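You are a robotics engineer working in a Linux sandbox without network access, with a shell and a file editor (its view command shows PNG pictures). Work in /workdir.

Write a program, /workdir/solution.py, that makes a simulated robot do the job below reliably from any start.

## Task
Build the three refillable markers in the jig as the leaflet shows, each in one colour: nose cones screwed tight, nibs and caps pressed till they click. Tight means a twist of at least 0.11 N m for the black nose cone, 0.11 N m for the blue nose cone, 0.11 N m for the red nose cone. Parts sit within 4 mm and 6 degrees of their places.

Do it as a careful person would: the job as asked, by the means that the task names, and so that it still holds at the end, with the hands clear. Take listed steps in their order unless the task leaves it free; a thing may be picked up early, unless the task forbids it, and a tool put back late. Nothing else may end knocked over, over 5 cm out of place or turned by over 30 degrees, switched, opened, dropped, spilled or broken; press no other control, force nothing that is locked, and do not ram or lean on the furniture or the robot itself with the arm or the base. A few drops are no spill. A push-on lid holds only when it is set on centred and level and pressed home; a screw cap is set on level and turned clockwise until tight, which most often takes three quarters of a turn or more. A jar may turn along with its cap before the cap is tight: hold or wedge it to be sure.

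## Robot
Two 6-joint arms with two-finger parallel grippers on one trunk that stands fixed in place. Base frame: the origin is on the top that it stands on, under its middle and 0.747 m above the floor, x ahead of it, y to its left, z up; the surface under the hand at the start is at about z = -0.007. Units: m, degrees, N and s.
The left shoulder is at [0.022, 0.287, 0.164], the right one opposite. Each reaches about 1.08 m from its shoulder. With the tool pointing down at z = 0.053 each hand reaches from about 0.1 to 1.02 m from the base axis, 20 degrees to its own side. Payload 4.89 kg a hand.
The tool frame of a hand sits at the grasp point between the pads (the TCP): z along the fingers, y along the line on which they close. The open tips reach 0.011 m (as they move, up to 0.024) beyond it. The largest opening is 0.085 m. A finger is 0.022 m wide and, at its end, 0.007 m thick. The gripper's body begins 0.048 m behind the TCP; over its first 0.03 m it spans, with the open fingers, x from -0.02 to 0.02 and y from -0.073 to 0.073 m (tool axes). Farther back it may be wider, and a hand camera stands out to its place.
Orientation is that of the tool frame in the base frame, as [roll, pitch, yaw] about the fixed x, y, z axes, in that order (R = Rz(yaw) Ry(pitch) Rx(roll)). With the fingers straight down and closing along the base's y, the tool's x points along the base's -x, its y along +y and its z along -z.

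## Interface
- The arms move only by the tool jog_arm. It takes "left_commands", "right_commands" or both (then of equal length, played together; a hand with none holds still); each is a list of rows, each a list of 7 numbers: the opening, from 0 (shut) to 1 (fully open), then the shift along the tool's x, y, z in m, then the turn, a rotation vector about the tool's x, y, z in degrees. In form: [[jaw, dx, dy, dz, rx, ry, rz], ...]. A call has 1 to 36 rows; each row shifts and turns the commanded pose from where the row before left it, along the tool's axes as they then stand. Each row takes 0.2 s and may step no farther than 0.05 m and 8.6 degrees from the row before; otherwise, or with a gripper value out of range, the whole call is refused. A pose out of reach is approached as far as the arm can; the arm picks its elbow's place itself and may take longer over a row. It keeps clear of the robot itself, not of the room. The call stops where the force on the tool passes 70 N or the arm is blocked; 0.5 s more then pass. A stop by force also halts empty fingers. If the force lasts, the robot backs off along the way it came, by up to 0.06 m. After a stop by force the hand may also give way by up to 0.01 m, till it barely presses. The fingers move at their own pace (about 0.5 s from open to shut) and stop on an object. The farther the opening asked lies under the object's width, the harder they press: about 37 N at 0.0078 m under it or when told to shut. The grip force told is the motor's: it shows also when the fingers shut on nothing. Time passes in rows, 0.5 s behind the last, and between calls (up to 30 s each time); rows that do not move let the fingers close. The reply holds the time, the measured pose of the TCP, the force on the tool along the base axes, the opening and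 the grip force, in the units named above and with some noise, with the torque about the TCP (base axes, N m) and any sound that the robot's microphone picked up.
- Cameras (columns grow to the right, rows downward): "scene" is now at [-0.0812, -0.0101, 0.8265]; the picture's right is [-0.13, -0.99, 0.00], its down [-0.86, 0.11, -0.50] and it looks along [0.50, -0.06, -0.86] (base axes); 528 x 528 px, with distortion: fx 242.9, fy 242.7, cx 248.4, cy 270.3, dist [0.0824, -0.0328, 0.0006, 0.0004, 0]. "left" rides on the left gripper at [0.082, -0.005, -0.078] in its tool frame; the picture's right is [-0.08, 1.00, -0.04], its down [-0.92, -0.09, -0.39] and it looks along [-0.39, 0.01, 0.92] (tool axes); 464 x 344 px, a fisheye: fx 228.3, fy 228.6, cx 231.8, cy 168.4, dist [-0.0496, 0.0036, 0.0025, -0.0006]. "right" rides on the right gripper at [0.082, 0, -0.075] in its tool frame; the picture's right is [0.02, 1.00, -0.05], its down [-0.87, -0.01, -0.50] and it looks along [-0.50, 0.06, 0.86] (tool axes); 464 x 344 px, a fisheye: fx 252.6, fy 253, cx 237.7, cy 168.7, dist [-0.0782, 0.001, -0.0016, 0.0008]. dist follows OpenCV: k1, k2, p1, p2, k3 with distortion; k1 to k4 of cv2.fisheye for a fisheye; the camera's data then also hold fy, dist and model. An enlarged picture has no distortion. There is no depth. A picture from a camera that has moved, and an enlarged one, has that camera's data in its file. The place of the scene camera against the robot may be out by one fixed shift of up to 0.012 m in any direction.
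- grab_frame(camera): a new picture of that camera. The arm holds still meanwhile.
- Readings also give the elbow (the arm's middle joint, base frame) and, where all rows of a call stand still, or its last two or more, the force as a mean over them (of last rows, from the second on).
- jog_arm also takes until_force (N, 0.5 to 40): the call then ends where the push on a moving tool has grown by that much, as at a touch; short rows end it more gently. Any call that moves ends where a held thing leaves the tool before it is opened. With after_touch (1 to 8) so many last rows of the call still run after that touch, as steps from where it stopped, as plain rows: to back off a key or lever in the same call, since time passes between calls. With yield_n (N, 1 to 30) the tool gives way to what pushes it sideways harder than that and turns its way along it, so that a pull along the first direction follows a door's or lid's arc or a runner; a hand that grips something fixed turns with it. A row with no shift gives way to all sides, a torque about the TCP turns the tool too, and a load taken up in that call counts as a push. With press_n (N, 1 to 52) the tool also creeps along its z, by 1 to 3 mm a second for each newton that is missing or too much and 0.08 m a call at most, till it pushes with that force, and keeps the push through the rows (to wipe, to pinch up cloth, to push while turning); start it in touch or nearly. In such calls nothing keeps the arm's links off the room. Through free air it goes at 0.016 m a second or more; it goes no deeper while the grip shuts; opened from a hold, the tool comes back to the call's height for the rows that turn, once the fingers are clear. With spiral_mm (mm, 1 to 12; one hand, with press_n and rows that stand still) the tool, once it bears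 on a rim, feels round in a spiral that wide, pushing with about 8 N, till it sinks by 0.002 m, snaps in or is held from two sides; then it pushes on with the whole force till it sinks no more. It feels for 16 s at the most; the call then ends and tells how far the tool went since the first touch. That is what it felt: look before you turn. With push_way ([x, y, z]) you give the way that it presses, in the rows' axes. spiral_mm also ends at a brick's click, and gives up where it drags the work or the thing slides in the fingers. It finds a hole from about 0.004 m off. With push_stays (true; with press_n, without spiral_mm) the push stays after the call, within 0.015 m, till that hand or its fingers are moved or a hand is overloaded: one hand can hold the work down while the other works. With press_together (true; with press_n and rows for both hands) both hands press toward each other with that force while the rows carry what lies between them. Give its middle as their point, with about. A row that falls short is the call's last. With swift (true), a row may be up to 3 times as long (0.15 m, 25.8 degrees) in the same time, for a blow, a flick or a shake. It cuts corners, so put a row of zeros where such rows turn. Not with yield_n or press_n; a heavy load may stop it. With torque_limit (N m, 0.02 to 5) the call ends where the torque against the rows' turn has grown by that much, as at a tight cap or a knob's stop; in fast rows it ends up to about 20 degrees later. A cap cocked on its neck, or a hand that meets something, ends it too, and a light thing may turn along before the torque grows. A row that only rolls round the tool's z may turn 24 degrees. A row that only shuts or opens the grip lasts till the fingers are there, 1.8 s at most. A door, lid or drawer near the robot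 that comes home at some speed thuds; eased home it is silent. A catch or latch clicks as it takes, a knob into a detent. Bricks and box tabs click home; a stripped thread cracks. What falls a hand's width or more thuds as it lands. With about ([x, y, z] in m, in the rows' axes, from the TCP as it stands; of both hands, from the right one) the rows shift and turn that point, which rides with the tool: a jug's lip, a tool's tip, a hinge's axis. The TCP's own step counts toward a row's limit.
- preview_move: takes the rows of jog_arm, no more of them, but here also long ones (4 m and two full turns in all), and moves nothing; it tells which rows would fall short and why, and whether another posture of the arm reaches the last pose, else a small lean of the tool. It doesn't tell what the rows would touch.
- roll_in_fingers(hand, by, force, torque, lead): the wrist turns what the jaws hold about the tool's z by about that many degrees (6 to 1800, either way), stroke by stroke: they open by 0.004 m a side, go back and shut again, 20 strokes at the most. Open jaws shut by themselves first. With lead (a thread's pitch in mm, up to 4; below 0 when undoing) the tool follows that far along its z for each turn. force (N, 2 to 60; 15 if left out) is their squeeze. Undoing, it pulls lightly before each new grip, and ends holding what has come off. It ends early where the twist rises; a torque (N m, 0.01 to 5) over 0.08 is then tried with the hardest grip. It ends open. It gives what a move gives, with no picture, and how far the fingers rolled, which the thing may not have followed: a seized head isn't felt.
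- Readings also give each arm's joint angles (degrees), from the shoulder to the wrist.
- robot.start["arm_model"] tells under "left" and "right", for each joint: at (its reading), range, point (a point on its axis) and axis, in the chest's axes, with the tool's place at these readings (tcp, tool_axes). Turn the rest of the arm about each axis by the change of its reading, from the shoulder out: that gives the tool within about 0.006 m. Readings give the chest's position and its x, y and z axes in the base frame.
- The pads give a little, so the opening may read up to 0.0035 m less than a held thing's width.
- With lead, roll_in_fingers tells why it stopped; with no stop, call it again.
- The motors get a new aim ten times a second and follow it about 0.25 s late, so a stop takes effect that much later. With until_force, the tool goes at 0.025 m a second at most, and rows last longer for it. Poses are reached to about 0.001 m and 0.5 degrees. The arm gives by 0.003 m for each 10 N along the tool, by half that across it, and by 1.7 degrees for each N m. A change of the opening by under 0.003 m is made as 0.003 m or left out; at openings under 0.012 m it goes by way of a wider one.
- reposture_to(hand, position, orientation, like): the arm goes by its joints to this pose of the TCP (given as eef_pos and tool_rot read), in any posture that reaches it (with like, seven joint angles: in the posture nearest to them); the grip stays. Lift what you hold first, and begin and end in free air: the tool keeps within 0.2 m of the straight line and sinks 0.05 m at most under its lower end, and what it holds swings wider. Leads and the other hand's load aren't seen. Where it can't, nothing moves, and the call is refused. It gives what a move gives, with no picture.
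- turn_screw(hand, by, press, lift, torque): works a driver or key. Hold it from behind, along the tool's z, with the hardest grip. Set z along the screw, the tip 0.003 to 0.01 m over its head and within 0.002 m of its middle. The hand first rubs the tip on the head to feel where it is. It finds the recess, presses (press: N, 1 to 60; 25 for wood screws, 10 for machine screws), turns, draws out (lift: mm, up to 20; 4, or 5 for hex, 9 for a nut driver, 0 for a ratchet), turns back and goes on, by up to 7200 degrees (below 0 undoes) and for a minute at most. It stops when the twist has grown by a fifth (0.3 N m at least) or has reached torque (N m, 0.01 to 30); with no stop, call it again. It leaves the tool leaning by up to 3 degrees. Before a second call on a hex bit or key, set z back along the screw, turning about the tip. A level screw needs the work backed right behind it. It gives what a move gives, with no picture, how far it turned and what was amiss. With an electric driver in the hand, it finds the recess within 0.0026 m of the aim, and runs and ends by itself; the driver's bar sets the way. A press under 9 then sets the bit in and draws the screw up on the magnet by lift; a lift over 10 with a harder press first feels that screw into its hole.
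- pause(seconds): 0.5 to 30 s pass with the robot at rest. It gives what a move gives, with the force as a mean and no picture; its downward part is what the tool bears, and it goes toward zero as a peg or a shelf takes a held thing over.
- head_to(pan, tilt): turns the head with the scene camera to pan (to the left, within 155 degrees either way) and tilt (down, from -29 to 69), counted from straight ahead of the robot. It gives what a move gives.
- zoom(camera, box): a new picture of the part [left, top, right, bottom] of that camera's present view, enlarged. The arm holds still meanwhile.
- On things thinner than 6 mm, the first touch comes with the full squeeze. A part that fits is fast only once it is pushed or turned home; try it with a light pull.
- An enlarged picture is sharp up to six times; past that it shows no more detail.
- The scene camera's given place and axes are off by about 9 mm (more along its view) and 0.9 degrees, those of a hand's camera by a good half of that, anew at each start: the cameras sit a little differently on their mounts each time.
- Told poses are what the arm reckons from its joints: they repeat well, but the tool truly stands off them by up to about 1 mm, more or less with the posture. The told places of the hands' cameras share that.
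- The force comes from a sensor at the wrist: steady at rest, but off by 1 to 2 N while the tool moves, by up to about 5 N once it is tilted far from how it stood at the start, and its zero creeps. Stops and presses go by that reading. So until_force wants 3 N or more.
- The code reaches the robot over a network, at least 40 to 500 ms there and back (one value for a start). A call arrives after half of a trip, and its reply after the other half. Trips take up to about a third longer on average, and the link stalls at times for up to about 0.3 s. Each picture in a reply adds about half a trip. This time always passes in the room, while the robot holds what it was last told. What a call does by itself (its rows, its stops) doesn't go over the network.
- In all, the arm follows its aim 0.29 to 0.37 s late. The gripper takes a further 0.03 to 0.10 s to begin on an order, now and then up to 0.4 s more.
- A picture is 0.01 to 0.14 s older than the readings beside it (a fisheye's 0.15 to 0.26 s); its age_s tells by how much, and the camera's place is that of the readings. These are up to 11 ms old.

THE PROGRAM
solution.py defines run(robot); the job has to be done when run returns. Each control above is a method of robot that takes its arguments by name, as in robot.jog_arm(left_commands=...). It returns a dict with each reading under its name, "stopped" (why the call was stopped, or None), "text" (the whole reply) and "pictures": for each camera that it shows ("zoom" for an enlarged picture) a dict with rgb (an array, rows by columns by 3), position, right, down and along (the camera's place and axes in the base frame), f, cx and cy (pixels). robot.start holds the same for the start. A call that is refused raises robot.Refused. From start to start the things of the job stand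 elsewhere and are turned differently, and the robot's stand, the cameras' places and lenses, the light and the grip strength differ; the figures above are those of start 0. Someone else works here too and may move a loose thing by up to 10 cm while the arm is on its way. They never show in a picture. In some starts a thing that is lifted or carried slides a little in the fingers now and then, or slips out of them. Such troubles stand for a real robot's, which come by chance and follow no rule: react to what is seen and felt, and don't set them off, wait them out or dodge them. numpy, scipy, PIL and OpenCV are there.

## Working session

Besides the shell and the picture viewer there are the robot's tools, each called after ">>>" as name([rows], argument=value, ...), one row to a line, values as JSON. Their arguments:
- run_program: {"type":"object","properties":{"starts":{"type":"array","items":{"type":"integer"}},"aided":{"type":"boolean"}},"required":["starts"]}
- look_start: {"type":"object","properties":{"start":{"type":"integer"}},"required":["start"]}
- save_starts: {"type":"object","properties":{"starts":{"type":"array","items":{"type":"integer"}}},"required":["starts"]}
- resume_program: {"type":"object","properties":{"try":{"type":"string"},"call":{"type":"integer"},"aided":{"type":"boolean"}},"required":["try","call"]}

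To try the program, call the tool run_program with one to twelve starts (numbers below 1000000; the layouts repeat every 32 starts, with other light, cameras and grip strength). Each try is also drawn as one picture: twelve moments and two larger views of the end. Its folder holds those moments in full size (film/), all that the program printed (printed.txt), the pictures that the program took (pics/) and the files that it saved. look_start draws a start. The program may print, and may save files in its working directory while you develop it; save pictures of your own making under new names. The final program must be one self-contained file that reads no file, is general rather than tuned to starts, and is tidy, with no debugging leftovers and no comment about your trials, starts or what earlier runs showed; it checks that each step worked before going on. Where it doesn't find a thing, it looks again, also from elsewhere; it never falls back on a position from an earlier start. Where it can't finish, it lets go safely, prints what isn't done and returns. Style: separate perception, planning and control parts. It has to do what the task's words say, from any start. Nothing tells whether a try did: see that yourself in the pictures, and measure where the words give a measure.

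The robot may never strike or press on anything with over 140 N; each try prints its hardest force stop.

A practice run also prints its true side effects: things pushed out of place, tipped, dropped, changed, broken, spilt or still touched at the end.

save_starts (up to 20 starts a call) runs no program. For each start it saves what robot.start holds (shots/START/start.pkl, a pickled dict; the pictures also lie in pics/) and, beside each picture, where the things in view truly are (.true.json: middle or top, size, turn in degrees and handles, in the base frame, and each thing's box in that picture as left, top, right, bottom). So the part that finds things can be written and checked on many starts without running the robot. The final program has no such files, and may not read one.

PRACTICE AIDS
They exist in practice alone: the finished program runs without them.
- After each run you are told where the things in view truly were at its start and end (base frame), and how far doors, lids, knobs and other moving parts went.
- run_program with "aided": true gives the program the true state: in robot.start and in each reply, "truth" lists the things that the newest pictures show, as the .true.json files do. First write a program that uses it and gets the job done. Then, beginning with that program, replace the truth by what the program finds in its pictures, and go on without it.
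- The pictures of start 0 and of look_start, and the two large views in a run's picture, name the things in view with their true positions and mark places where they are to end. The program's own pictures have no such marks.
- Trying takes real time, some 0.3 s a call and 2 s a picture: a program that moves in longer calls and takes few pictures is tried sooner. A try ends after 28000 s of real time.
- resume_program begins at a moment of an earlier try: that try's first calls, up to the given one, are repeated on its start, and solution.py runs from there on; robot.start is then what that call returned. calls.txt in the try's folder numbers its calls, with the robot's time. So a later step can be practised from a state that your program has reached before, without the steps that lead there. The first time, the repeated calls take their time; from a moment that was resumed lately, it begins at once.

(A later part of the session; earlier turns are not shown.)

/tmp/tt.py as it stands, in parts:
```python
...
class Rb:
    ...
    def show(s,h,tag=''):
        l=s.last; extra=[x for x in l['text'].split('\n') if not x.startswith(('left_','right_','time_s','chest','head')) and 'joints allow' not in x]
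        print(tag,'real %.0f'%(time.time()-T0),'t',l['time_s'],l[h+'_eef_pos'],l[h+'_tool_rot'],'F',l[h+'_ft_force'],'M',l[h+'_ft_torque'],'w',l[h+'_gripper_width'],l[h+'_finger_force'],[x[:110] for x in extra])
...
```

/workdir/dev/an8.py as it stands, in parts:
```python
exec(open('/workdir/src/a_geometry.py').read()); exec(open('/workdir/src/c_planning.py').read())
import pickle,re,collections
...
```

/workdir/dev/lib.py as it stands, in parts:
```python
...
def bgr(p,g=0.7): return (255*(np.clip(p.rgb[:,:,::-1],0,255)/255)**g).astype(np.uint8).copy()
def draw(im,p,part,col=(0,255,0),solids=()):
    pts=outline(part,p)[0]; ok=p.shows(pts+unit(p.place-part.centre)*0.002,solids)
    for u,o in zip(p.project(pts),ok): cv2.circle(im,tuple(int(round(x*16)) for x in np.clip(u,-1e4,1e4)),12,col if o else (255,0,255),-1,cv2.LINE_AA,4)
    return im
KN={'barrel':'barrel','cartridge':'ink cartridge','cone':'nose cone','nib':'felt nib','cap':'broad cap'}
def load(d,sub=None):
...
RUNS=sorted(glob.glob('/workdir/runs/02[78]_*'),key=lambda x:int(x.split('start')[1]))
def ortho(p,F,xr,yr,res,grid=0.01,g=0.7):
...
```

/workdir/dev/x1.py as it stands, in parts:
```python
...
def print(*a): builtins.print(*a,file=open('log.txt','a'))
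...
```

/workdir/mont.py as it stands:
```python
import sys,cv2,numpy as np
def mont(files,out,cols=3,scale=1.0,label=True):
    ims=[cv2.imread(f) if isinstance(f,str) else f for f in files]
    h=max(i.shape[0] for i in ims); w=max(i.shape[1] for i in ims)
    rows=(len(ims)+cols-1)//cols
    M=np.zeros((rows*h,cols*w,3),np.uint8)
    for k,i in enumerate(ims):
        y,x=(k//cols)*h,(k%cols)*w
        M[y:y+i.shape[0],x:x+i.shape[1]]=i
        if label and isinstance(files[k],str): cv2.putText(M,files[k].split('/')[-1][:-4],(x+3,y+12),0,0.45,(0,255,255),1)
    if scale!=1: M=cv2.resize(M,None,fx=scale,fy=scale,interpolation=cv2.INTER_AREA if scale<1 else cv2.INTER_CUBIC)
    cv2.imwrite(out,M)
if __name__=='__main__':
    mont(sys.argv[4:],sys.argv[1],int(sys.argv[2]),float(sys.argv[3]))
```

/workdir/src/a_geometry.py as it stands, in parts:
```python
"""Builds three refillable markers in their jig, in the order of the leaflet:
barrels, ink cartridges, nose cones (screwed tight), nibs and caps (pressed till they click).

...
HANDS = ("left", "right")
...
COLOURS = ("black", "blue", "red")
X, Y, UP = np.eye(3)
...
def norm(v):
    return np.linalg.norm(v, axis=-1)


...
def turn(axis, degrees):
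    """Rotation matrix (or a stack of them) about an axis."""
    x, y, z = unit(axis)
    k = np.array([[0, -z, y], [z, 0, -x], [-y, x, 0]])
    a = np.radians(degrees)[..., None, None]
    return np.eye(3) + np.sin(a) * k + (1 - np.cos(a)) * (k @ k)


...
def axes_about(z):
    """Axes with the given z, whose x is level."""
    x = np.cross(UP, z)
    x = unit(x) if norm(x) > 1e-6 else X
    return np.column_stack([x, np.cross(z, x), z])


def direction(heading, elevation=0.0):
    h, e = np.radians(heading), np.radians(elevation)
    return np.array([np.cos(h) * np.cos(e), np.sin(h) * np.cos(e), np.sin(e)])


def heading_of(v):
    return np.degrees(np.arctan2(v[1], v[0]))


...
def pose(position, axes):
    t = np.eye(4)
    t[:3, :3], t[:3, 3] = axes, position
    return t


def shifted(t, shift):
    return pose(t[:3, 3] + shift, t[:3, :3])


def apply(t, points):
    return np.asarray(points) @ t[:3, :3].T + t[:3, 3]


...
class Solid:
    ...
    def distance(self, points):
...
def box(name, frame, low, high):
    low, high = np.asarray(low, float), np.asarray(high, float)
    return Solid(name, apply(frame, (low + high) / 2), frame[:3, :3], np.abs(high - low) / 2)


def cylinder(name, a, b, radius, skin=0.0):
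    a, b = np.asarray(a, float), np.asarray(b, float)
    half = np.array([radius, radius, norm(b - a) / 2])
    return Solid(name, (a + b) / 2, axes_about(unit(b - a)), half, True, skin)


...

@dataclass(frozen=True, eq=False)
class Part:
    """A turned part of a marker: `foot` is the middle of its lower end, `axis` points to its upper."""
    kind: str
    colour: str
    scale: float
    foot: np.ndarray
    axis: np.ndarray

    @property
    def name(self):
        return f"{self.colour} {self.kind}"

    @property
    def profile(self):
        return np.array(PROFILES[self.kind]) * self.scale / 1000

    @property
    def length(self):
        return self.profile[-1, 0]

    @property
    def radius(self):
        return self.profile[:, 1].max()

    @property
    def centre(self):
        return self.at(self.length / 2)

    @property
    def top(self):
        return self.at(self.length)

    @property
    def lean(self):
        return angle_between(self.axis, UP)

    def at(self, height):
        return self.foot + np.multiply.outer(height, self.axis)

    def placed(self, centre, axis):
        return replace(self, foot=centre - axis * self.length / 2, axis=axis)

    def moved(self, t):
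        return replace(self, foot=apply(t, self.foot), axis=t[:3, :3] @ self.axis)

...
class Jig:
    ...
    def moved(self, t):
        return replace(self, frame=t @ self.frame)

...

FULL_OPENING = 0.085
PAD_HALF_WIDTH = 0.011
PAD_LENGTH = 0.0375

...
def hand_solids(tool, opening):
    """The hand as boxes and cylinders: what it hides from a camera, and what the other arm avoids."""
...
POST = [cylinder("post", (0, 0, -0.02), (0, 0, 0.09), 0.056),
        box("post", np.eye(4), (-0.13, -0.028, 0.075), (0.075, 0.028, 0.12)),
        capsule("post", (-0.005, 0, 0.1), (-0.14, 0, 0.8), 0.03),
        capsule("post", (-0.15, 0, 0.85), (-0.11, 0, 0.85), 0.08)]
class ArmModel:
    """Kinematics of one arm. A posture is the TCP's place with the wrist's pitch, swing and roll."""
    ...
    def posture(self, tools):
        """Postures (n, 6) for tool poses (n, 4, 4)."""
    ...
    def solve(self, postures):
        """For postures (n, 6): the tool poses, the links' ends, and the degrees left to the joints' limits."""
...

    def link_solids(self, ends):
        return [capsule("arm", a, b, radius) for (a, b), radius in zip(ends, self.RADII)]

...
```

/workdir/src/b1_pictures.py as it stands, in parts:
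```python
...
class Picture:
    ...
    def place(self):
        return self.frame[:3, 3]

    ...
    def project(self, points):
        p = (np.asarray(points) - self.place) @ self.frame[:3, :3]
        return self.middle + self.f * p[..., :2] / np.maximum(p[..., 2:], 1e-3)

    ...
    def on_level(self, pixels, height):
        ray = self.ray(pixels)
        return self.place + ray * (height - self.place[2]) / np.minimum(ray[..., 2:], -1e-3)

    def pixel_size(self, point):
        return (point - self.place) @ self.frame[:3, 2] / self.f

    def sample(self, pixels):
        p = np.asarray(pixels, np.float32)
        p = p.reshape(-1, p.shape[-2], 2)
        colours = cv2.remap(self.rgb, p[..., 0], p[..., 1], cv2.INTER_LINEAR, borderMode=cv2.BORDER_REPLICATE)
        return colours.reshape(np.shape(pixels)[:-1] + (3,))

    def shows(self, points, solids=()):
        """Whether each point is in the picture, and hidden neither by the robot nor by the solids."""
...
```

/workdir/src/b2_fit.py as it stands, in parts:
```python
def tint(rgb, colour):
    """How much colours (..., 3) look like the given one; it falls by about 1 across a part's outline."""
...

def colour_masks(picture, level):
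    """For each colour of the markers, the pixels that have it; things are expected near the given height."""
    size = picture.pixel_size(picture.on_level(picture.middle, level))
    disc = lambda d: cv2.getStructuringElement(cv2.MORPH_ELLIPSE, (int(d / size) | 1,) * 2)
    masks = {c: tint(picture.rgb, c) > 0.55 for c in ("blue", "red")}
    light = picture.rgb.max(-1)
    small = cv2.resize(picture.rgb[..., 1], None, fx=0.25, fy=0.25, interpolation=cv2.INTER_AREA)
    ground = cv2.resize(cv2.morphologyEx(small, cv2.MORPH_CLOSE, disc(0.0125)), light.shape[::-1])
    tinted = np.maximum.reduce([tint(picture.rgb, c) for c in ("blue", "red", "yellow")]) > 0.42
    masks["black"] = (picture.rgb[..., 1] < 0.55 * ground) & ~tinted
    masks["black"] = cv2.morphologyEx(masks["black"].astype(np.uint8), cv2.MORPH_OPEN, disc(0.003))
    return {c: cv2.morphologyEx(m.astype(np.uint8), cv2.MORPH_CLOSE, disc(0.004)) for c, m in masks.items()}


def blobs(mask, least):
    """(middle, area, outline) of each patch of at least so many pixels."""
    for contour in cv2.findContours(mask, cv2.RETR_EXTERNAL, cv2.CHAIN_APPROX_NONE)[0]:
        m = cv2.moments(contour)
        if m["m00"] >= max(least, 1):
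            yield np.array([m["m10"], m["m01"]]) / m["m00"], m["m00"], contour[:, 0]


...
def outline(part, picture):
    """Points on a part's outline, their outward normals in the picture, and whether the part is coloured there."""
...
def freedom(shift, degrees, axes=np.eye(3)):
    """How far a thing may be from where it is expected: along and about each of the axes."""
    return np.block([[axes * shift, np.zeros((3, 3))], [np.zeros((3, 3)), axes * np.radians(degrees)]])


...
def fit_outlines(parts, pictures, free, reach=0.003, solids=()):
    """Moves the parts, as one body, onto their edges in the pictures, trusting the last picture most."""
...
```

View /workdir/v/a.png

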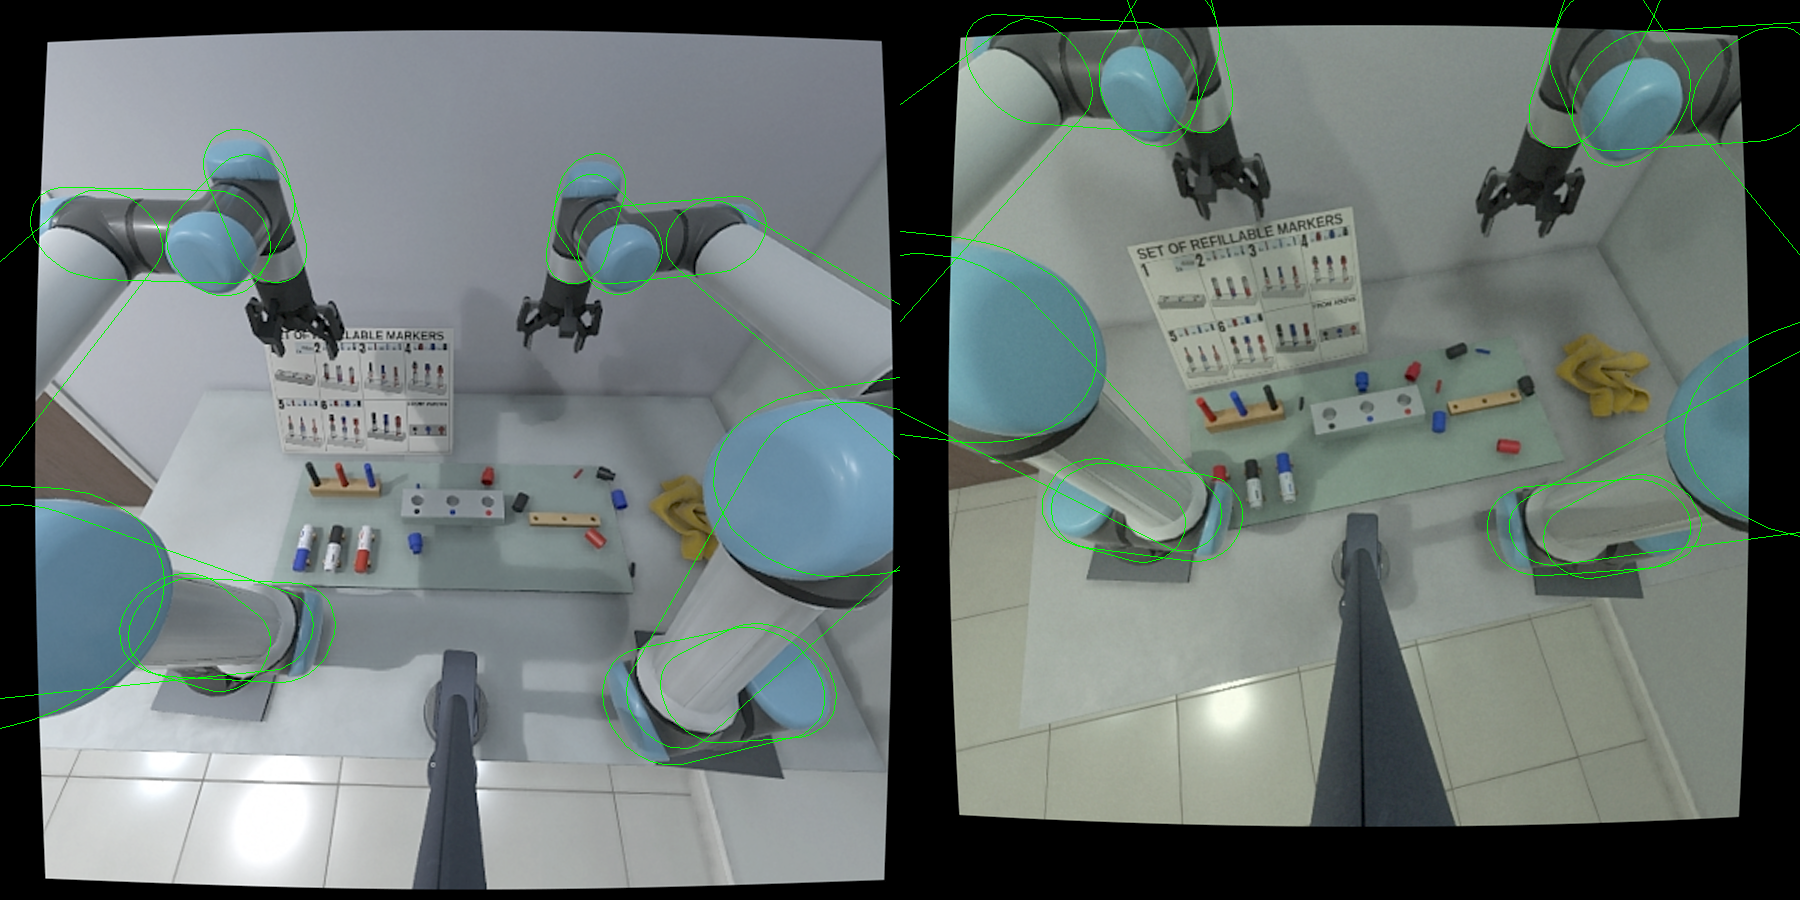

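```bash
cd /workdir && cat >> dev/lib.py <<'E'
def wire(im,p,s,col=(0,255,0)):
    C=np.array(list(itertools.product((-1,1),repeat=3))); P=s.centre+(C*s.half)@s.axes.T
    for i in range(8):
        for j in range(i):
            if np.abs(C[i]-C[j]).sum()==2:
                Q=np.linspace(P[i],P[j],20); Q=Q[(Q-p.place)@p.frame[:3,2]>0.03]
                if len(Q)>1: cv2.polylines(im,[(np.clip(p.project(Q),-1e4,1e4)*16).astype(np.int32)],False,col,1,cv2.LINE_AA,4)
    return im
E
cat > /tmp/t.py <<'E'
import sys; sys.path.insert(0,'/workdir/dev')
from lib import *
ims=[]
for d in (RUNS[2],RUNS[4],RUNS[7]):
    o=load(d); j=o['jig']; s=o['start']
    def bb(n,lo,hi): return box(n,j.frame,np.array(lo)*j.scale/1000,np.array(hi)*j.scale/1000)
    S=[bb('board',(-180,-380,-9),(140,380,0)),bb('jig',(-35,-115,0),(35,115,42)),bb('rack',(32,168,0),(66,342,34)),bb('bar',(-34.5,-335,0),(-8,-175,16))]+POST[:2]
    S+=[bb('cr',(-106+x-3.5,y-17.5,0),(-106+x+3.5,y+17.5,20)) for x in (-30,30) for y in (190,255,320)]
    for h in HANDS:
        b=ArmModel(s['arm_model'][h],np.array(s['chest position'])).base; S.append(box('pl',np.eye(4),(b[0]-0.09,b[1]-0.09,-0.007),(b[0]+0.09,b[1]+0.09,0.0)))
    L=o['log']; sv=[l for l in L if l['tag']=='survey']
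    for l in [sv[0],sv[2],sv[4],[l for l in L if l['tag']=='barrels'][0]]:
        im=bgr(l['p'])
        for x in S: wire(im,l['p'],x)
        ims.append(im)
mont(ims,'v/a.png',4,1)
E
python3 /tmp/t.py
```

```text
(no output)
```

View /workdir/v/a.png

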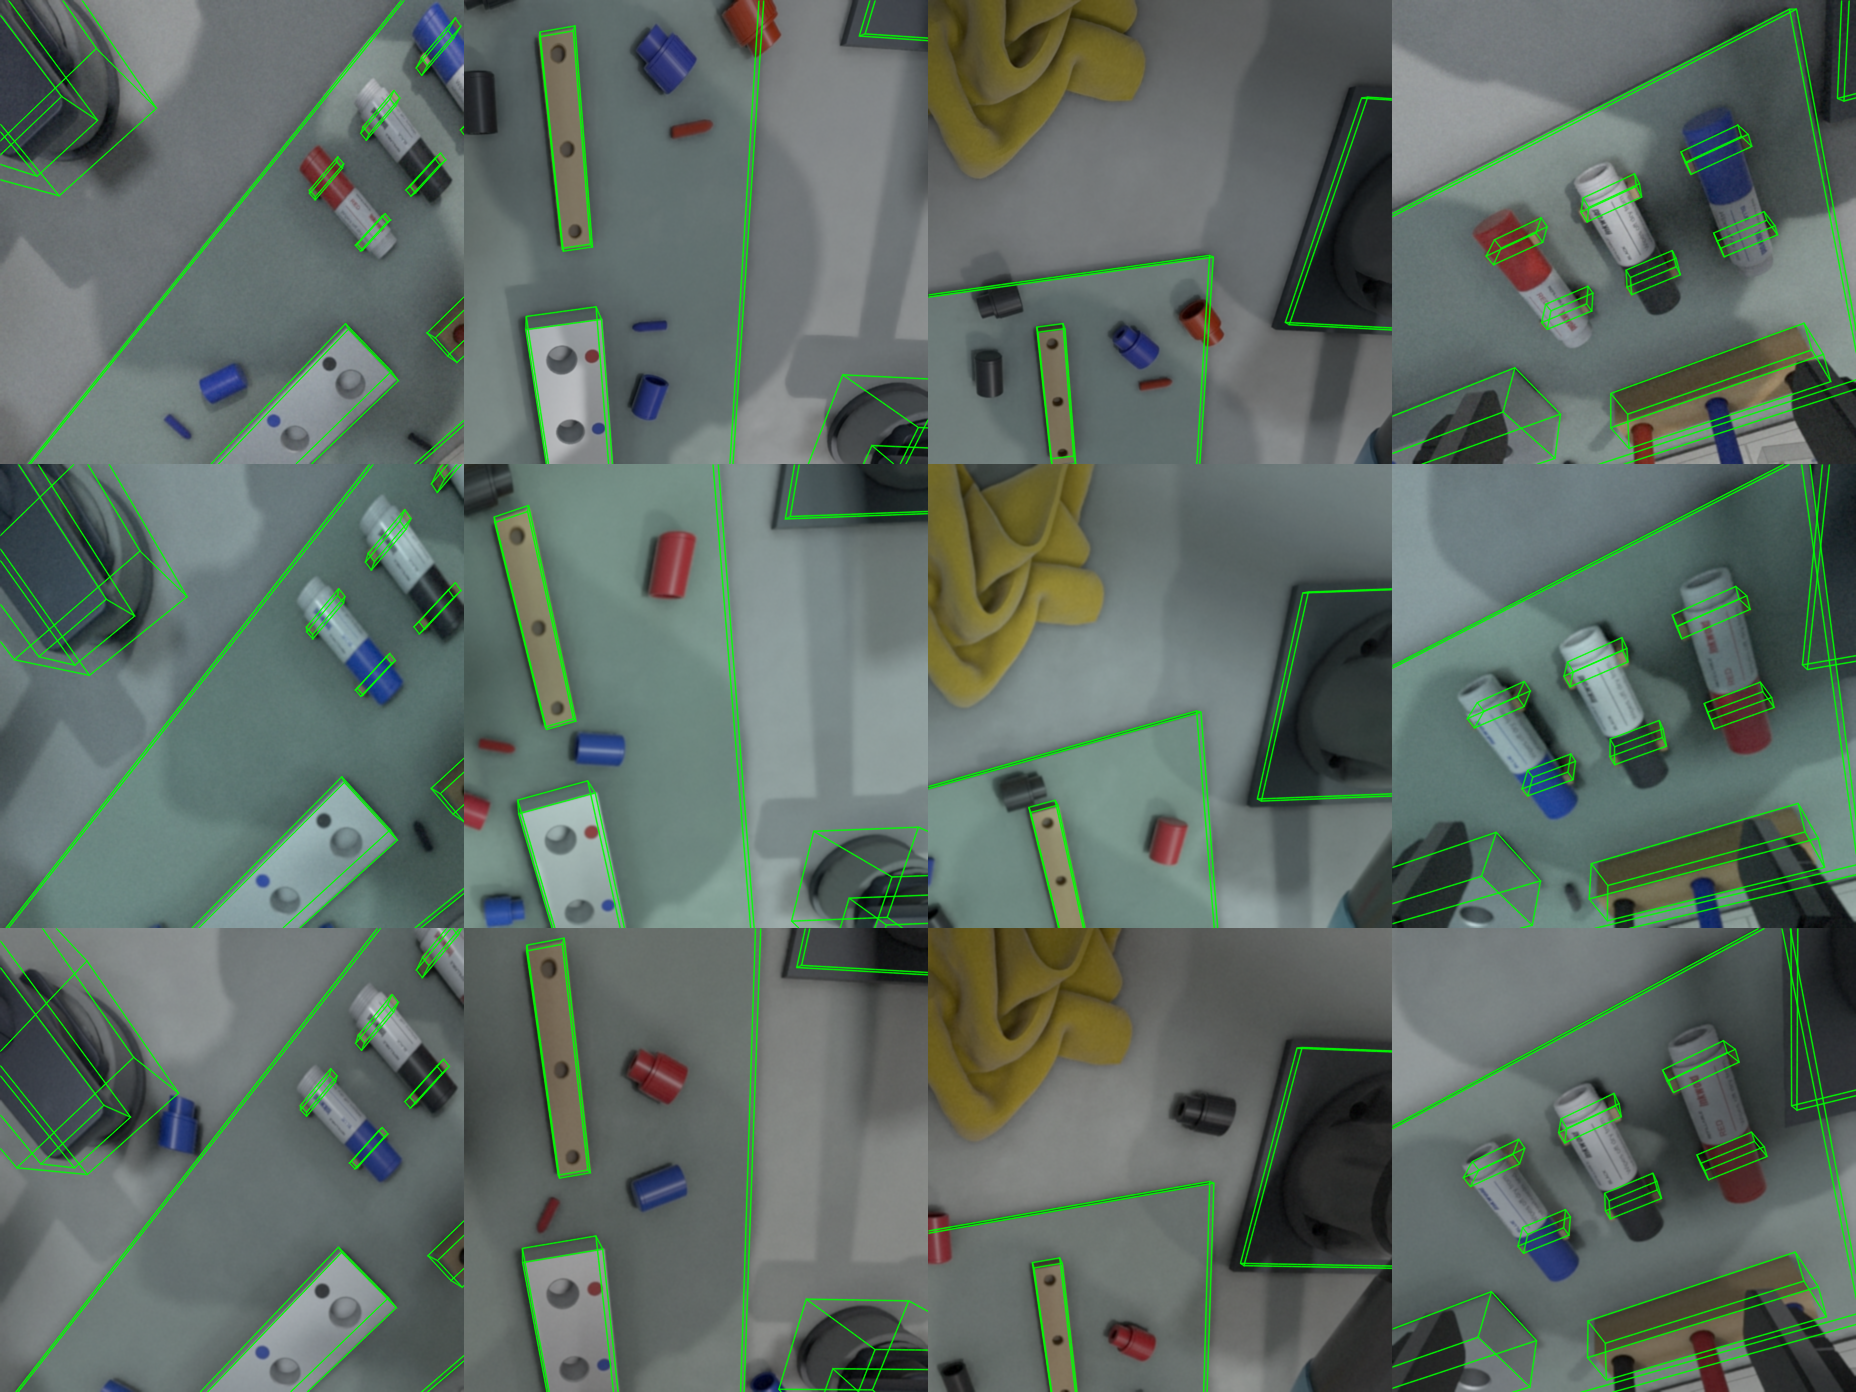

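```bash
cd /workdir && cat > /tmp/t.py <<'E'
import sys; sys.path.insert(0,'/workdir/dev')
from lib import *
rows=[[] for _ in range(6)]
for d in RUNS:
    o=load(d); sv=[l['p'] for l in o['log'] if l['tag']=='survey']
    for i,k in enumerate(('cone','cap','nib')):
        c=np.array(o['truth']['black '+KN[k]]['centre']); p=min(sv,key=lambda p:np.abs(p.project(c)-232).max()); u=p.project(c)
        size=p.pixel_size(c); disc = lambda d: cv2.getStructuringElement(cv2.MORPH_ELLIPSE, (int(d / size) | 1,) * 2)
        small = cv2.resize(p.rgb[..., 1], None, fx=0.25, fy=0.25, interpolation=cv2.INTER_AREA)
        g=cv2.resize(cv2.medianBlur(small.astype(np.uint8),int(0.025/size)|1),(464,464)).astype(np.float32)
        r=p.rgb[...,1]/g; q=np.zeros((464,464,3),np.uint8)
        for t,col in ((0.8,(90,90,90)),(0.7,(255,0,0)),(0.6,(0,255,0)),(0.5,(0,255,255)),(0.4,(0,0,255))): q[r<t]=col
        for j,im in enumerate((bgr(p),q)): rows[2*i+j].append(cv2.resize(cv2.getRectSubPix(im,(100,100),tuple(map(float,u))),(170,170)))
mont(sum(rows,[]),'v/a.png',10,1)
E
python3 /tmp/t.py
```

```text
(no output)
```

View /workdir/v/a.png

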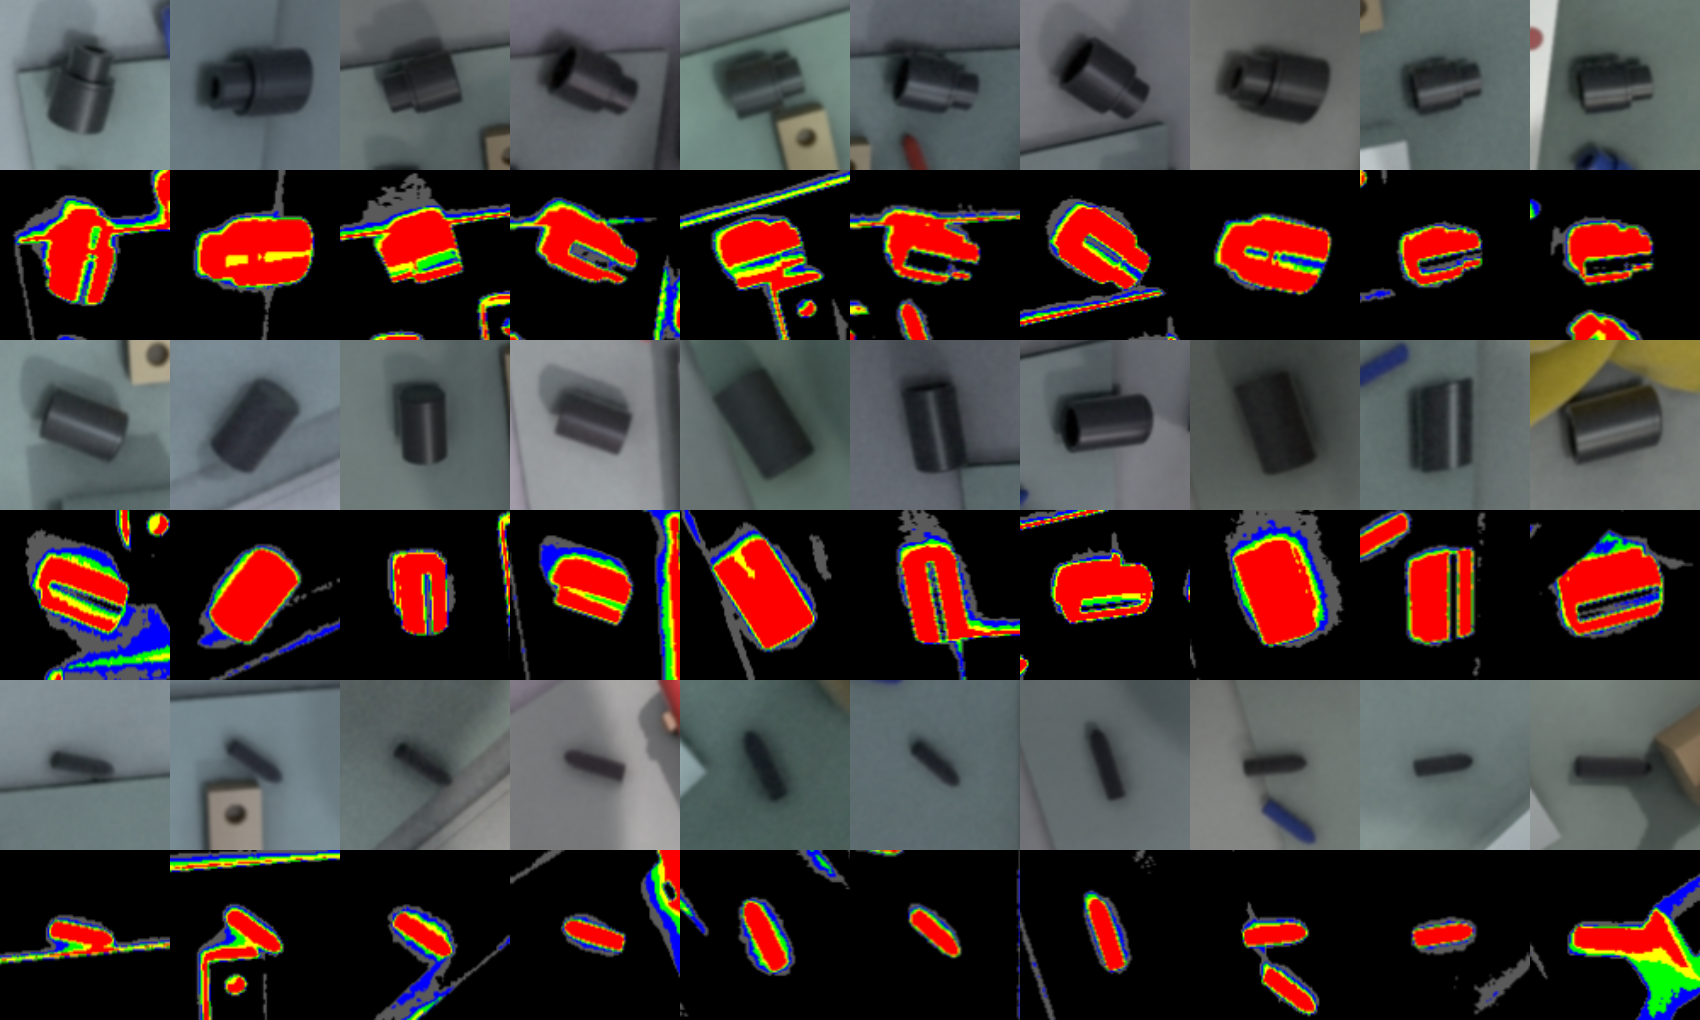

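```bash
cd /workdir && cat > /tmp/t.py <<'E'
import sys; sys.path.insert(0,'/workdir/dev')
from lib import *
ims=[]
for d in (RUNS[0],RUNS[4],RUNS[7]):
    o=load(d); lf=o['truth']['refillable marker leaflet']; F=pose([*lf['centre'][:2],lf['foot_top_z'][0]],turn(UP,lf['yaw']+90))@pose([-0.0965,0,0.004],turn(Y,30))
    G=pose(F[:3,3],np.column_stack([-F[:3,1],-F[:3,2],F[:3,0]]))
    ims.append(ortho(o['log'][1]['p'],G,(-0.25,0.25),(-0.33,0.03),0.0008,grid=0.01 if len(ims)==0 else 0))
mont(ims,'v/a.png',3,1)
E
python3 /tmp/t.py
```

```text
(no output)
```

View /workdir/v/a.png

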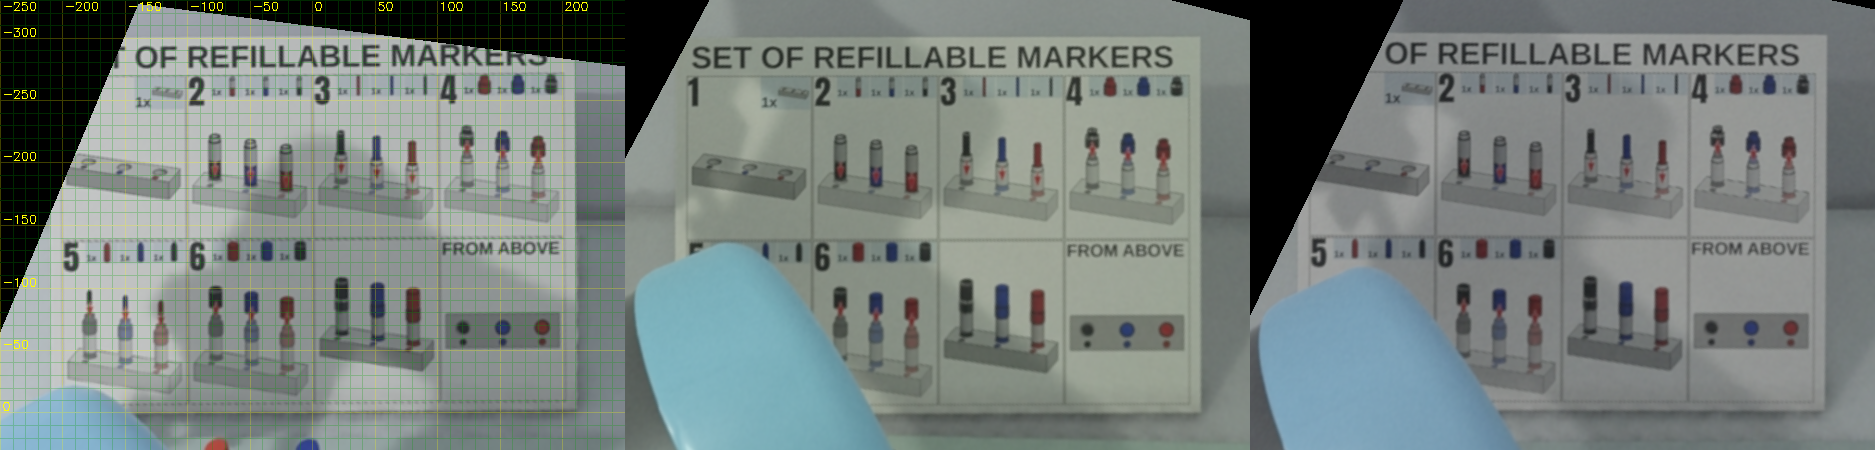

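```bash
cd /workdir && python3 - <<'E'
s=open('src/a_geometry.py').read()
s=s.replace('''

FULL_OPENING = 0.085''','''

@dataclass(frozen=True, eq=False)
class Board:
    """The parts board with its racks; `frame` is on its top, under the jig's middle. Sizes are in millimetres."""
    frame: np.ndarray
    scale: float

    LOW, HIGH = (-180, -380, -9), (140, 380, 0)
    SLOTS = (190, 255, 320)
    CRADLE_X, CRADLE_Z, RACK_X, RACK_FLOOR = -106, 20, 49, 4

    def point(self, x, y, z):
        return apply(self.frame, np.array([x, y, z]) * self.scale / 1000)

    def box(self, name, low, high):
        return box(name, self.frame, *np.array([low, high]) * self.scale / 1000)

    @property
    def table(self):
        return self.point(*self.LOW)[2]

    def beyond_edge(self, points):
        return self.box("", (*self.LOW[:2], -1e4), (*self.HIGH[:2], 1e4)).distance(points)

    def level(self, point):
        """The height of what a thing at this place lies on."""
        return self.table if self.beyond_edge(point) > 0 else self.frame[2, 3]

    def racks(self):
        cradles = [self.box("cradle", (x - 3.5, y - 17.5, 0), (x + 3.5, y + 17.5, 19))
                   for x in (self.CRADLE_X - 30, self.CRADLE_X + 30) for y in self.SLOTS]
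        return cradles + [self.box("rack", (32, 168, 0), (66, 342, 34)), self.box("rack", (-35, -336, 0), (-8, -174, 16))]

    def bounds(self):
        """The ground, and the walls behind and to the right of the work."""
        return [self.box("table", (-2000, -2000, -200), (2000, 2000, self.LOW[2])), self.box("board", self.LOW, self.HIGH),
                box("wall", self.frame, (0.375, -2, 0), (1, 2, 2)), box("wall", self.frame, (-2, -1.5, 0), (1, -0.725, 2))]


LEAFLET_FACE = pose((-0.0965, 0, 0.004), turn(Y, 30))  # from the middle of its foot; the face is an A3 sheet


def leaflet_solids(frame):
    return [box("leaflet", frame @ LEAFLET_FACE, (-0.002, -0.213, -0.004), (0.006, 0.213, 0.305)),
            box("leaflet", frame, (-0.097, -0.213, 0), (0.1, 0.213, 0.004)),
            box("leaflet", frame, (0.02, -0.06, 0), (0.1, 0.06, 0.2))]


FULL_OPENING = 0.085''',1)
s=s.replace('''    def link_solids(self, ends):''','''    def foot_solids(self):
        foot = pose((*self.base[:2], 0), np.eye(3))
        return [box("arm's foot", foot, (-0.101, -0.101, -0.03), (0.101, 0.101, 0.002)),
                cylinder("arm's foot", foot[:3, 3], foot[:3, 3] + UP * 0.02, 0.078),
                cylinder("arm's foot", foot[:3, 3], foot[:3, 3] + UP * 0.07, 0.063)]

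    def link_solids(self, ends):''')
open('src/a_geometry.py','w').write(s)
s=open('src/b2_fit.py').read()
a=s.index("def colour_masks"); b=s.index("def blobs")
s=s[:a]+'''def disc(diameter):
    return cv2.getStructuringElement(cv2.MORPH_ELLIPSE, (int(diameter) | 1,) * 2)


def colour_masks(picture, level):
    """For each colour of the markers, the pixels that have it; things are expected near the given height."""
    size = picture.pixel_size(picture.on_level(picture.middle, level))
    tints = {c: tint(picture.rgb, c) for c in ("blue", "red", "yellow")}
    green = picture.rgb[..., 1]
    small = cv2.resize(green, None, fx=size / 0.003, fy=size / 0.003, interpolation=cv2.INTER_AREA)
    ground = cv2.resize(ndimage.percentile_filter(small, 65, size=25), green.shape[::-1])
    masks = {"black": (green < 0.52 * ground) & (np.maximum.reduce(list(tints.values())) < 0.45),
             "blue": tints["blue"] > 0.55, "red": tints["red"] > 0.55}
    return {c: cv2.morphologyEx(m.astype(np.uint8), cv2.MORPH_OPEN, disc(0.002 / size)) for c, m in masks.items()}


'''+s[b:]
open('src/b2_fit.py','w').write(s)
E
cat > src/b3_search.py <<'E'


def find_leaflet(picture, board):
    """The frame of the leaflet, which stands behind the board, from its printed grid; None if it doesn't show."""
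    green = np.log(picture.rgb[..., 1] + 8)
    lines = np.clip(cv2.morphologyEx(green, cv2.MORPH_BLACKHAT, disc(5)) / 0.05 - 0.3, 0, 1)
    lines = cv2.GaussianBlur(lines, (0, 0), 1.0) - cv2.GaussianBlur(lines, (0, 0), 4.0)
    grid = [(0, y, z) for y in np.arange(-2, 3) * 0.101 for z in np.linspace(0.012, 0.266, 16)]
    grid += [(0, y, z) for y in np.linspace(-0.195, 0.195, 24) for z in (0.007, 0.139, 0.271)]
    grid = apply(LEAFLET_FACE, grid)
    best = (0.0, board.frame @ pose((0.255, 0.2, board.table - board.frame[2, 3]), np.eye(3)))
    for span, step, turns in (((0.06, 0.13), 0.002, np.arange(-7, 8.0)), ((0.003, 0.003), 0.0005, (-0.5, 0, 0.5))):
        shifts = np.mgrid[-span[0]:span[0]:step, -span[1]:span[1]:step, 0:1].reshape(3, -1).T @ board.frame[:3, :3].T
        for frame in [best[1] @ pose((0, 0, 0), turn(UP, degrees)) for degrees in turns]:
            pixels = picture.project(apply(frame, grid) + shifts[:, None]).astype(np.float32)
            scores = cv2.remap(lines, pixels[..., 0], pixels[..., 1], cv2.INTER_LINEAR).mean(1)
            best = max(best, (scores.max(), shifted(frame, shifts[scores.argmax()])), key=lambda b: b[0])
    return best


def find_cloths(pictures, board):
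    """Yellow cloth on the table, as a few discs that cover it."""
    step = 0.004
    ground = apply(board.frame, np.moveaxis(np.mgrid[-0.35:0.38:step, -0.72:0.5:step, 0:1], 0, -1)[:, :, 0])
    votes = np.zeros(ground.shape[:2])
    for picture in pictures:
        votes += picture.shows(ground, board.racks()) * np.sign(tint(picture.sample(picture.project(ground)), "yellow") - 0.6)
    cloth = cv2.morphologyEx((votes > 0).astype(np.uint8), cv2.MORPH_CLOSE, disc(5))
    depth, solids = ndimage.distance_transform_edt(cloth) * step, []
    while depth.max() > 0.012 and len(solids) < 10:
        middle, radius = ground[np.unravel_index(depth.argmax(), depth.shape)], depth.max()
        solids.append(cylinder("cloth", middle - UP * 0.01, middle + UP * min(0.055, 0.008 + radius), radius))
        depth[norm(ground - middle) + depth < radius + 0.02] = 0
    return solids


def attitudes(kind, colour, board, place):
    """The ways in which a loose part may rest near a place."""
    part = Part(kind, colour, board.scale, place, UP)
    level = board.level(place)
    rests = [(level + part.radius, direction(heading)) for heading in range(0, 180 if kind == "cartridge" else 360, 12)]
    if kind in ("cone", "cap"):
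        rests += [(level + part.length / 2, UP), (level + part.length / 2, -UP)]
    return [part.placed(np.r_[place[:2], height], axis) for height, axis in rests]


def resting_freedom(part, board, shift=0.003):
    """A resting part may slide and turn; at the board's edge it may also sink and tip."""
    at_edge = abs(board.beyond_edge(part.centre)) < 0.022
    axes = axes_about(UP) if abs(part.axis[2]) > 0.9 else turn(UP, heading_of(part.axis))
    return freedom((shift, shift, 0.004 if at_edge else 0.0003), (0, 8 if at_edge else 0.3, 10), axes)


def flipped(part):
    return part.placed(part.centre, -part.axis)


def search(picture, kinds, colour, board, solids, within=None):
    """All places where the picture seems to show a loose part of these kinds: (score, part), best first."""
    level = board.frame[2, 3] + 0.008
    size = picture.pixel_size(picture.on_level(picture.middle, level))
    mask = cv2.morphologyEx(colour_masks(picture, level)[colour], cv2.MORPH_CLOSE, disc(0.007 / size))
    fall = -np.stack(np.gradient(cv2.GaussianBlur(tint(picture.rgb, colour), (0, 0), 0.0007 / size))[::-1], -1)
    fall /= (norm(fall) + 80 * size)[..., None]
    clues = replace(picture, rgb=np.dstack([fall, mask]).astype(np.float32))
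    depth, every, found = ndimage.distance_transform_edt(mask) * size, max(1, int(0.0013 / size)), []
    for kind in kinds:
        labels, count = ndimage.label(depth > (0.0027 if kind == "nib" else 0.006))
        for label in range(1, count + 1):
            pixels = np.argwhere(labels[::every, ::every] == label)[:, ::-1] * every
            places = picture.on_level(pixels, level)
            pixels = pixels[picture.shows(places, solids) & (within is None or within.distance(places) < 0)]
            if not len(pixels):
                continue
            pixels, middle = pixels[::1 + len(pixels) // 900], np.median(pixels, 0)
            guesses = []
            for part in attitudes(kind, colour, board, picture.on_level(middle, level)):
                anchor = part.at(part.length / (4 if kind == "barrel" else 2))
                part = replace(part, foot=part.foot + picture.on_level(middle, anchor[2]) - anchor)
                points, normals, coloured = outline(part, picture)
                rim = picture.project(points[coloured]) - middle
                scores = (np.sum(clues.sample(pixels[:, None] + rim)[..., :2] * normals[coloured], -1).mean(1)
                          + 0.5 * clues.sample(pixels[:, None] + 0.7 * rim)[..., 2].mean(1))
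                start, end = picture.on_level([middle, pixels[scores.argmax()]], anchor[2])
                guesses.append((scores.max(), replace(part, foot=part.foot + end - start)))
            guesses = [part for score, part in sorted(guesses, key=lambda g: -g[0])[:3] if score > 0.65]
            for part in guesses + [flipped(part) for part in guesses[:1]]:
                fit = fit_outlines([part], [picture], resting_freedom(part, board), 0.0015, solids)
                visible = fit.count / len(outline(part, picture)[0])
                found.append((fit.match * min(1, 0.45 + 0.65 * visible), part.moved(fit.motion)))
    return sorted(found, key=lambda f: -f[0])


def overlap(a, b):
    cores = [part.at(np.linspace(0.2, 0.8, 7) * part.length) for part in (a, b)]
    return norm(cores[0][:, None] - cores[1]).min() < 0.7 * (a.radius + b.radius)


def best_set(found, least=0.45):
    """Of scored guesses, one part of each kind at most, such that none overlap and the sum is the highest."""
    choices = {}
    for score, part in sorted(found, key=lambda f: -f[0]):
        rivals = choices.setdefault(part.kind, [])
        if score > least and len(rivals) < 4 and not any(overlap(part, other) for _, other in rivals):
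            rivals.append((score * (0.5 if part.kind == "nib" else 1), part))
    sets = ([c for c in chosen if c] for chosen in itertools.product(*(c + [None] for c in choices.values())))
    apart = (s for s in sets if not any(overlap(a[1], b[1]) for a, b in itertools.combinations(s, 2)))
    return [part for _, part in max(apart, key=lambda s: sum(score for score, _ in s))]
E
cat >> dev/lib.py <<'E'
def world(o):
    j=o['jig']; B=o['board']=Board(j.frame,j.scale); s=o['start']; lf=o['truth']['refillable marker leaflet']
    o['LF']=pose([*lf['centre'][:2],lf['foot_top_z'][0]],turn(UP,lf['yaw']+90))
    A={h:ArmModel(s['arm_model'][h],np.array(s['chest position'])) for h in HANDS}; o['arms']=A
    o['solids']=j.solids()+B.racks()+leaflet_solids(o['LF'])+POST+sum((a.foot_solids() for a in A.values()),[])
    for l in o['log']:
        bl=[]
        for h,T in (('left',l['L']),('right',l['R'])): bl+=A[h].link_solids(A[h].solve(A[h].posture(T))[1][0])+[x for x in hand_solids(T,l.get('w',0.085)) if x.name!='camera' or h!=l['cam']]
        l['p'].blockers=bl
    return o
E
cat > /tmp/t.py <<'E'
import sys; sys.path.insert(0,'/workdir/dev')
from lib import *
ims=[]; out={}
for d in RUNS:
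    o=world(load(d)); B=o['board']; t=time.time(); sc,F=find_leaflet(o['log'][1]['p'],B)
    sv=[l['p'] for l in o['log'] if l['tag']=='survey']; cl=find_cloths(sv+[o['log'][2]['p']],B)
    print(d[-7:],'leaflet %.2f'%sc,((F-o['LF'])[:2,3]*1000).round(),round(heading_of(F[:3,0])-heading_of(o['LF'][:3,0]),1),'other pic %.2f'%find_leaflet(o['log'][2]['p'],B)[0],len(cl),'%.1f'%(time.time()-t))
    S=o['solids']+cl+[B.box('b',(-160,170,0),(-50,340,33)),B.box('c',(40,180,0),(58,330,112))]; t=time.time(); line=''
    for c in COLOURS:
        f=sum((search(p,('cone','cap','nib'),c,B,S) for p in sv),[]); got={p.kind:p for p in best_set(f)}
        for k in ('cone','cap','nib'):
            tc=np.array(o['truth'][c+' '+KN[k]]['centre']); p=min(sv,key=lambda p:np.abs(p.project(tc)-232).max()); im=bgr(p)
            good=max([s for s,q in f if q.kind==k and norm(q.centre-tc)<0.008],default=0); bad=max([s for s,q in f if q.kind==k and norm(q.centre-tc)>0.015],default=0)
            e=norm(got[k].centre-tc)*1000 if k in got else 999; line+=' %.1f(%d/%d)'%(e,good*100,bad*100)
            im=cv2.resize(im,None,fx=2,fy=2)
            if k in got: draw(im,replace(p,f=p.f*2,middle=p.middle*2+0.5,rgb=im),got[k]); out[d,c,k]=(got[k].foot,got[k].axis)
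            ims.append(cv2.getRectSubPix(im,(160,160),tuple(map(float,p.project(tc)*2))))
    print(line,'%.1fs'%(time.time()-t))
mont(ims,'v/a.png',9,1); pickle.dump(out,open('/tmp/survey.pkl','wb'))
E
python3 /tmp/t.py
```

```text
_start1 leaflet 0.29 [0. 0.] 0.9 other pic 0.00 9 1.8
 1.3(81/51) 14.5(0/64) 1.2(93/81) 0.8(85/64) 1.2(91/65) 0.6(98/63) 0.7(94/59) 0.4(94/60) 0.3(98/78) 14.6s
_start2 leaflet 0.32 [ 1. -0.] 0.3 other pic 0.01 10 1.8
 0.6(68/69) 1.0(92/65) 1.3(93/87) 1.6(91/64) 1.0(94/60) 0.5(98/68) 1.1(95/67) 11.5(0/57) 0.6(96/66) 15.9s
_start4 leaflet 0.31 [1. 3.] -0.0 other pic 0.01 10 1.8
 8.7(45/67) 1.4(85/56) 2.2(99/82) 2.0(90/62) 0.8(94/60) 2.2(99/63) 4.1(96/59) 2.5(98/70) 2.1(99/70) 16.4s
_start5 leaflet 0.28 [ 1. -0.] -0.3 other pic 0.01 10 1.7
 546.5(0/70) 1.0(82/50) 0.3(97/82) 0.9(80/64) 1.5(85/57) 1.4(97/83) 2.7(90/63) 1.3(95/54) 0.3(97/79) 16.0s
_start6 leaflet 0.25 [ 26. -98.] 0.2 other pic 0.01 8 1.7
 1.0(63/66) 1.8(89/47) 0.7(92/76) 1.4(91/52) 0.7(94/58) 0.4(97/77) 0.6(86/63) 0.8(83/73) 0.5(97/77) 16.4s
start11 leaflet 0.32 [0. 1.] -0.7 other pic 0.05 6 1.7
 11.4(0/63) 1.4(93/41) 0.6(97/81) 0.9(87/73) 1.0(93/58) 0.8(98/78) 0.5(95/59) 1.0(92/58) 1.2(98/67) 16.4s
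start13 leaflet 0.26 [-0.  1.] 1.0 other pic 0.01 10 1.7
 68.1(0/66) 66.5(82/50) 1.5(98/73) 1.3(95/66) 0.7(93/56) 1.0(99/73) 0.4(92/59) 8.4(0/47) 2.2(96/60) 13.9s
start19 leaflet 0.29 [1. 1.] -0.3 other pic 0.01 8 1.7
 0.9(75/68) 1.2(88/71) 0.6(96/80) 0.7(75/64) 0.6(78/66) 0.5(98/74) 0.6(87/62) 2.6(88/58) 0.4(98/80) 15.8s
start22 leaflet 0.30 [-1. -1.] 0.3 other pic 0.01 8 1.8
 1.0(86/73) 1.0(75/63) 0.7(98/84) 1.2(80/75) 0.9(89/57) 0.7(99/83) 1.6(93/61) 1.1(94/61) 0.8(98/82) 18.0s
start27 leaflet 0.30 [-1. -0.] -0.6 other pic 0.01 6 1.8
 999.0(0/41) 999.0(26/44) 1.7(93/74) 0.7(94/68) 0.7(91/57) 0.8(92/75) 0.5(94/68) 1.0(98/54) 1.0(98/75) 14.4s
```

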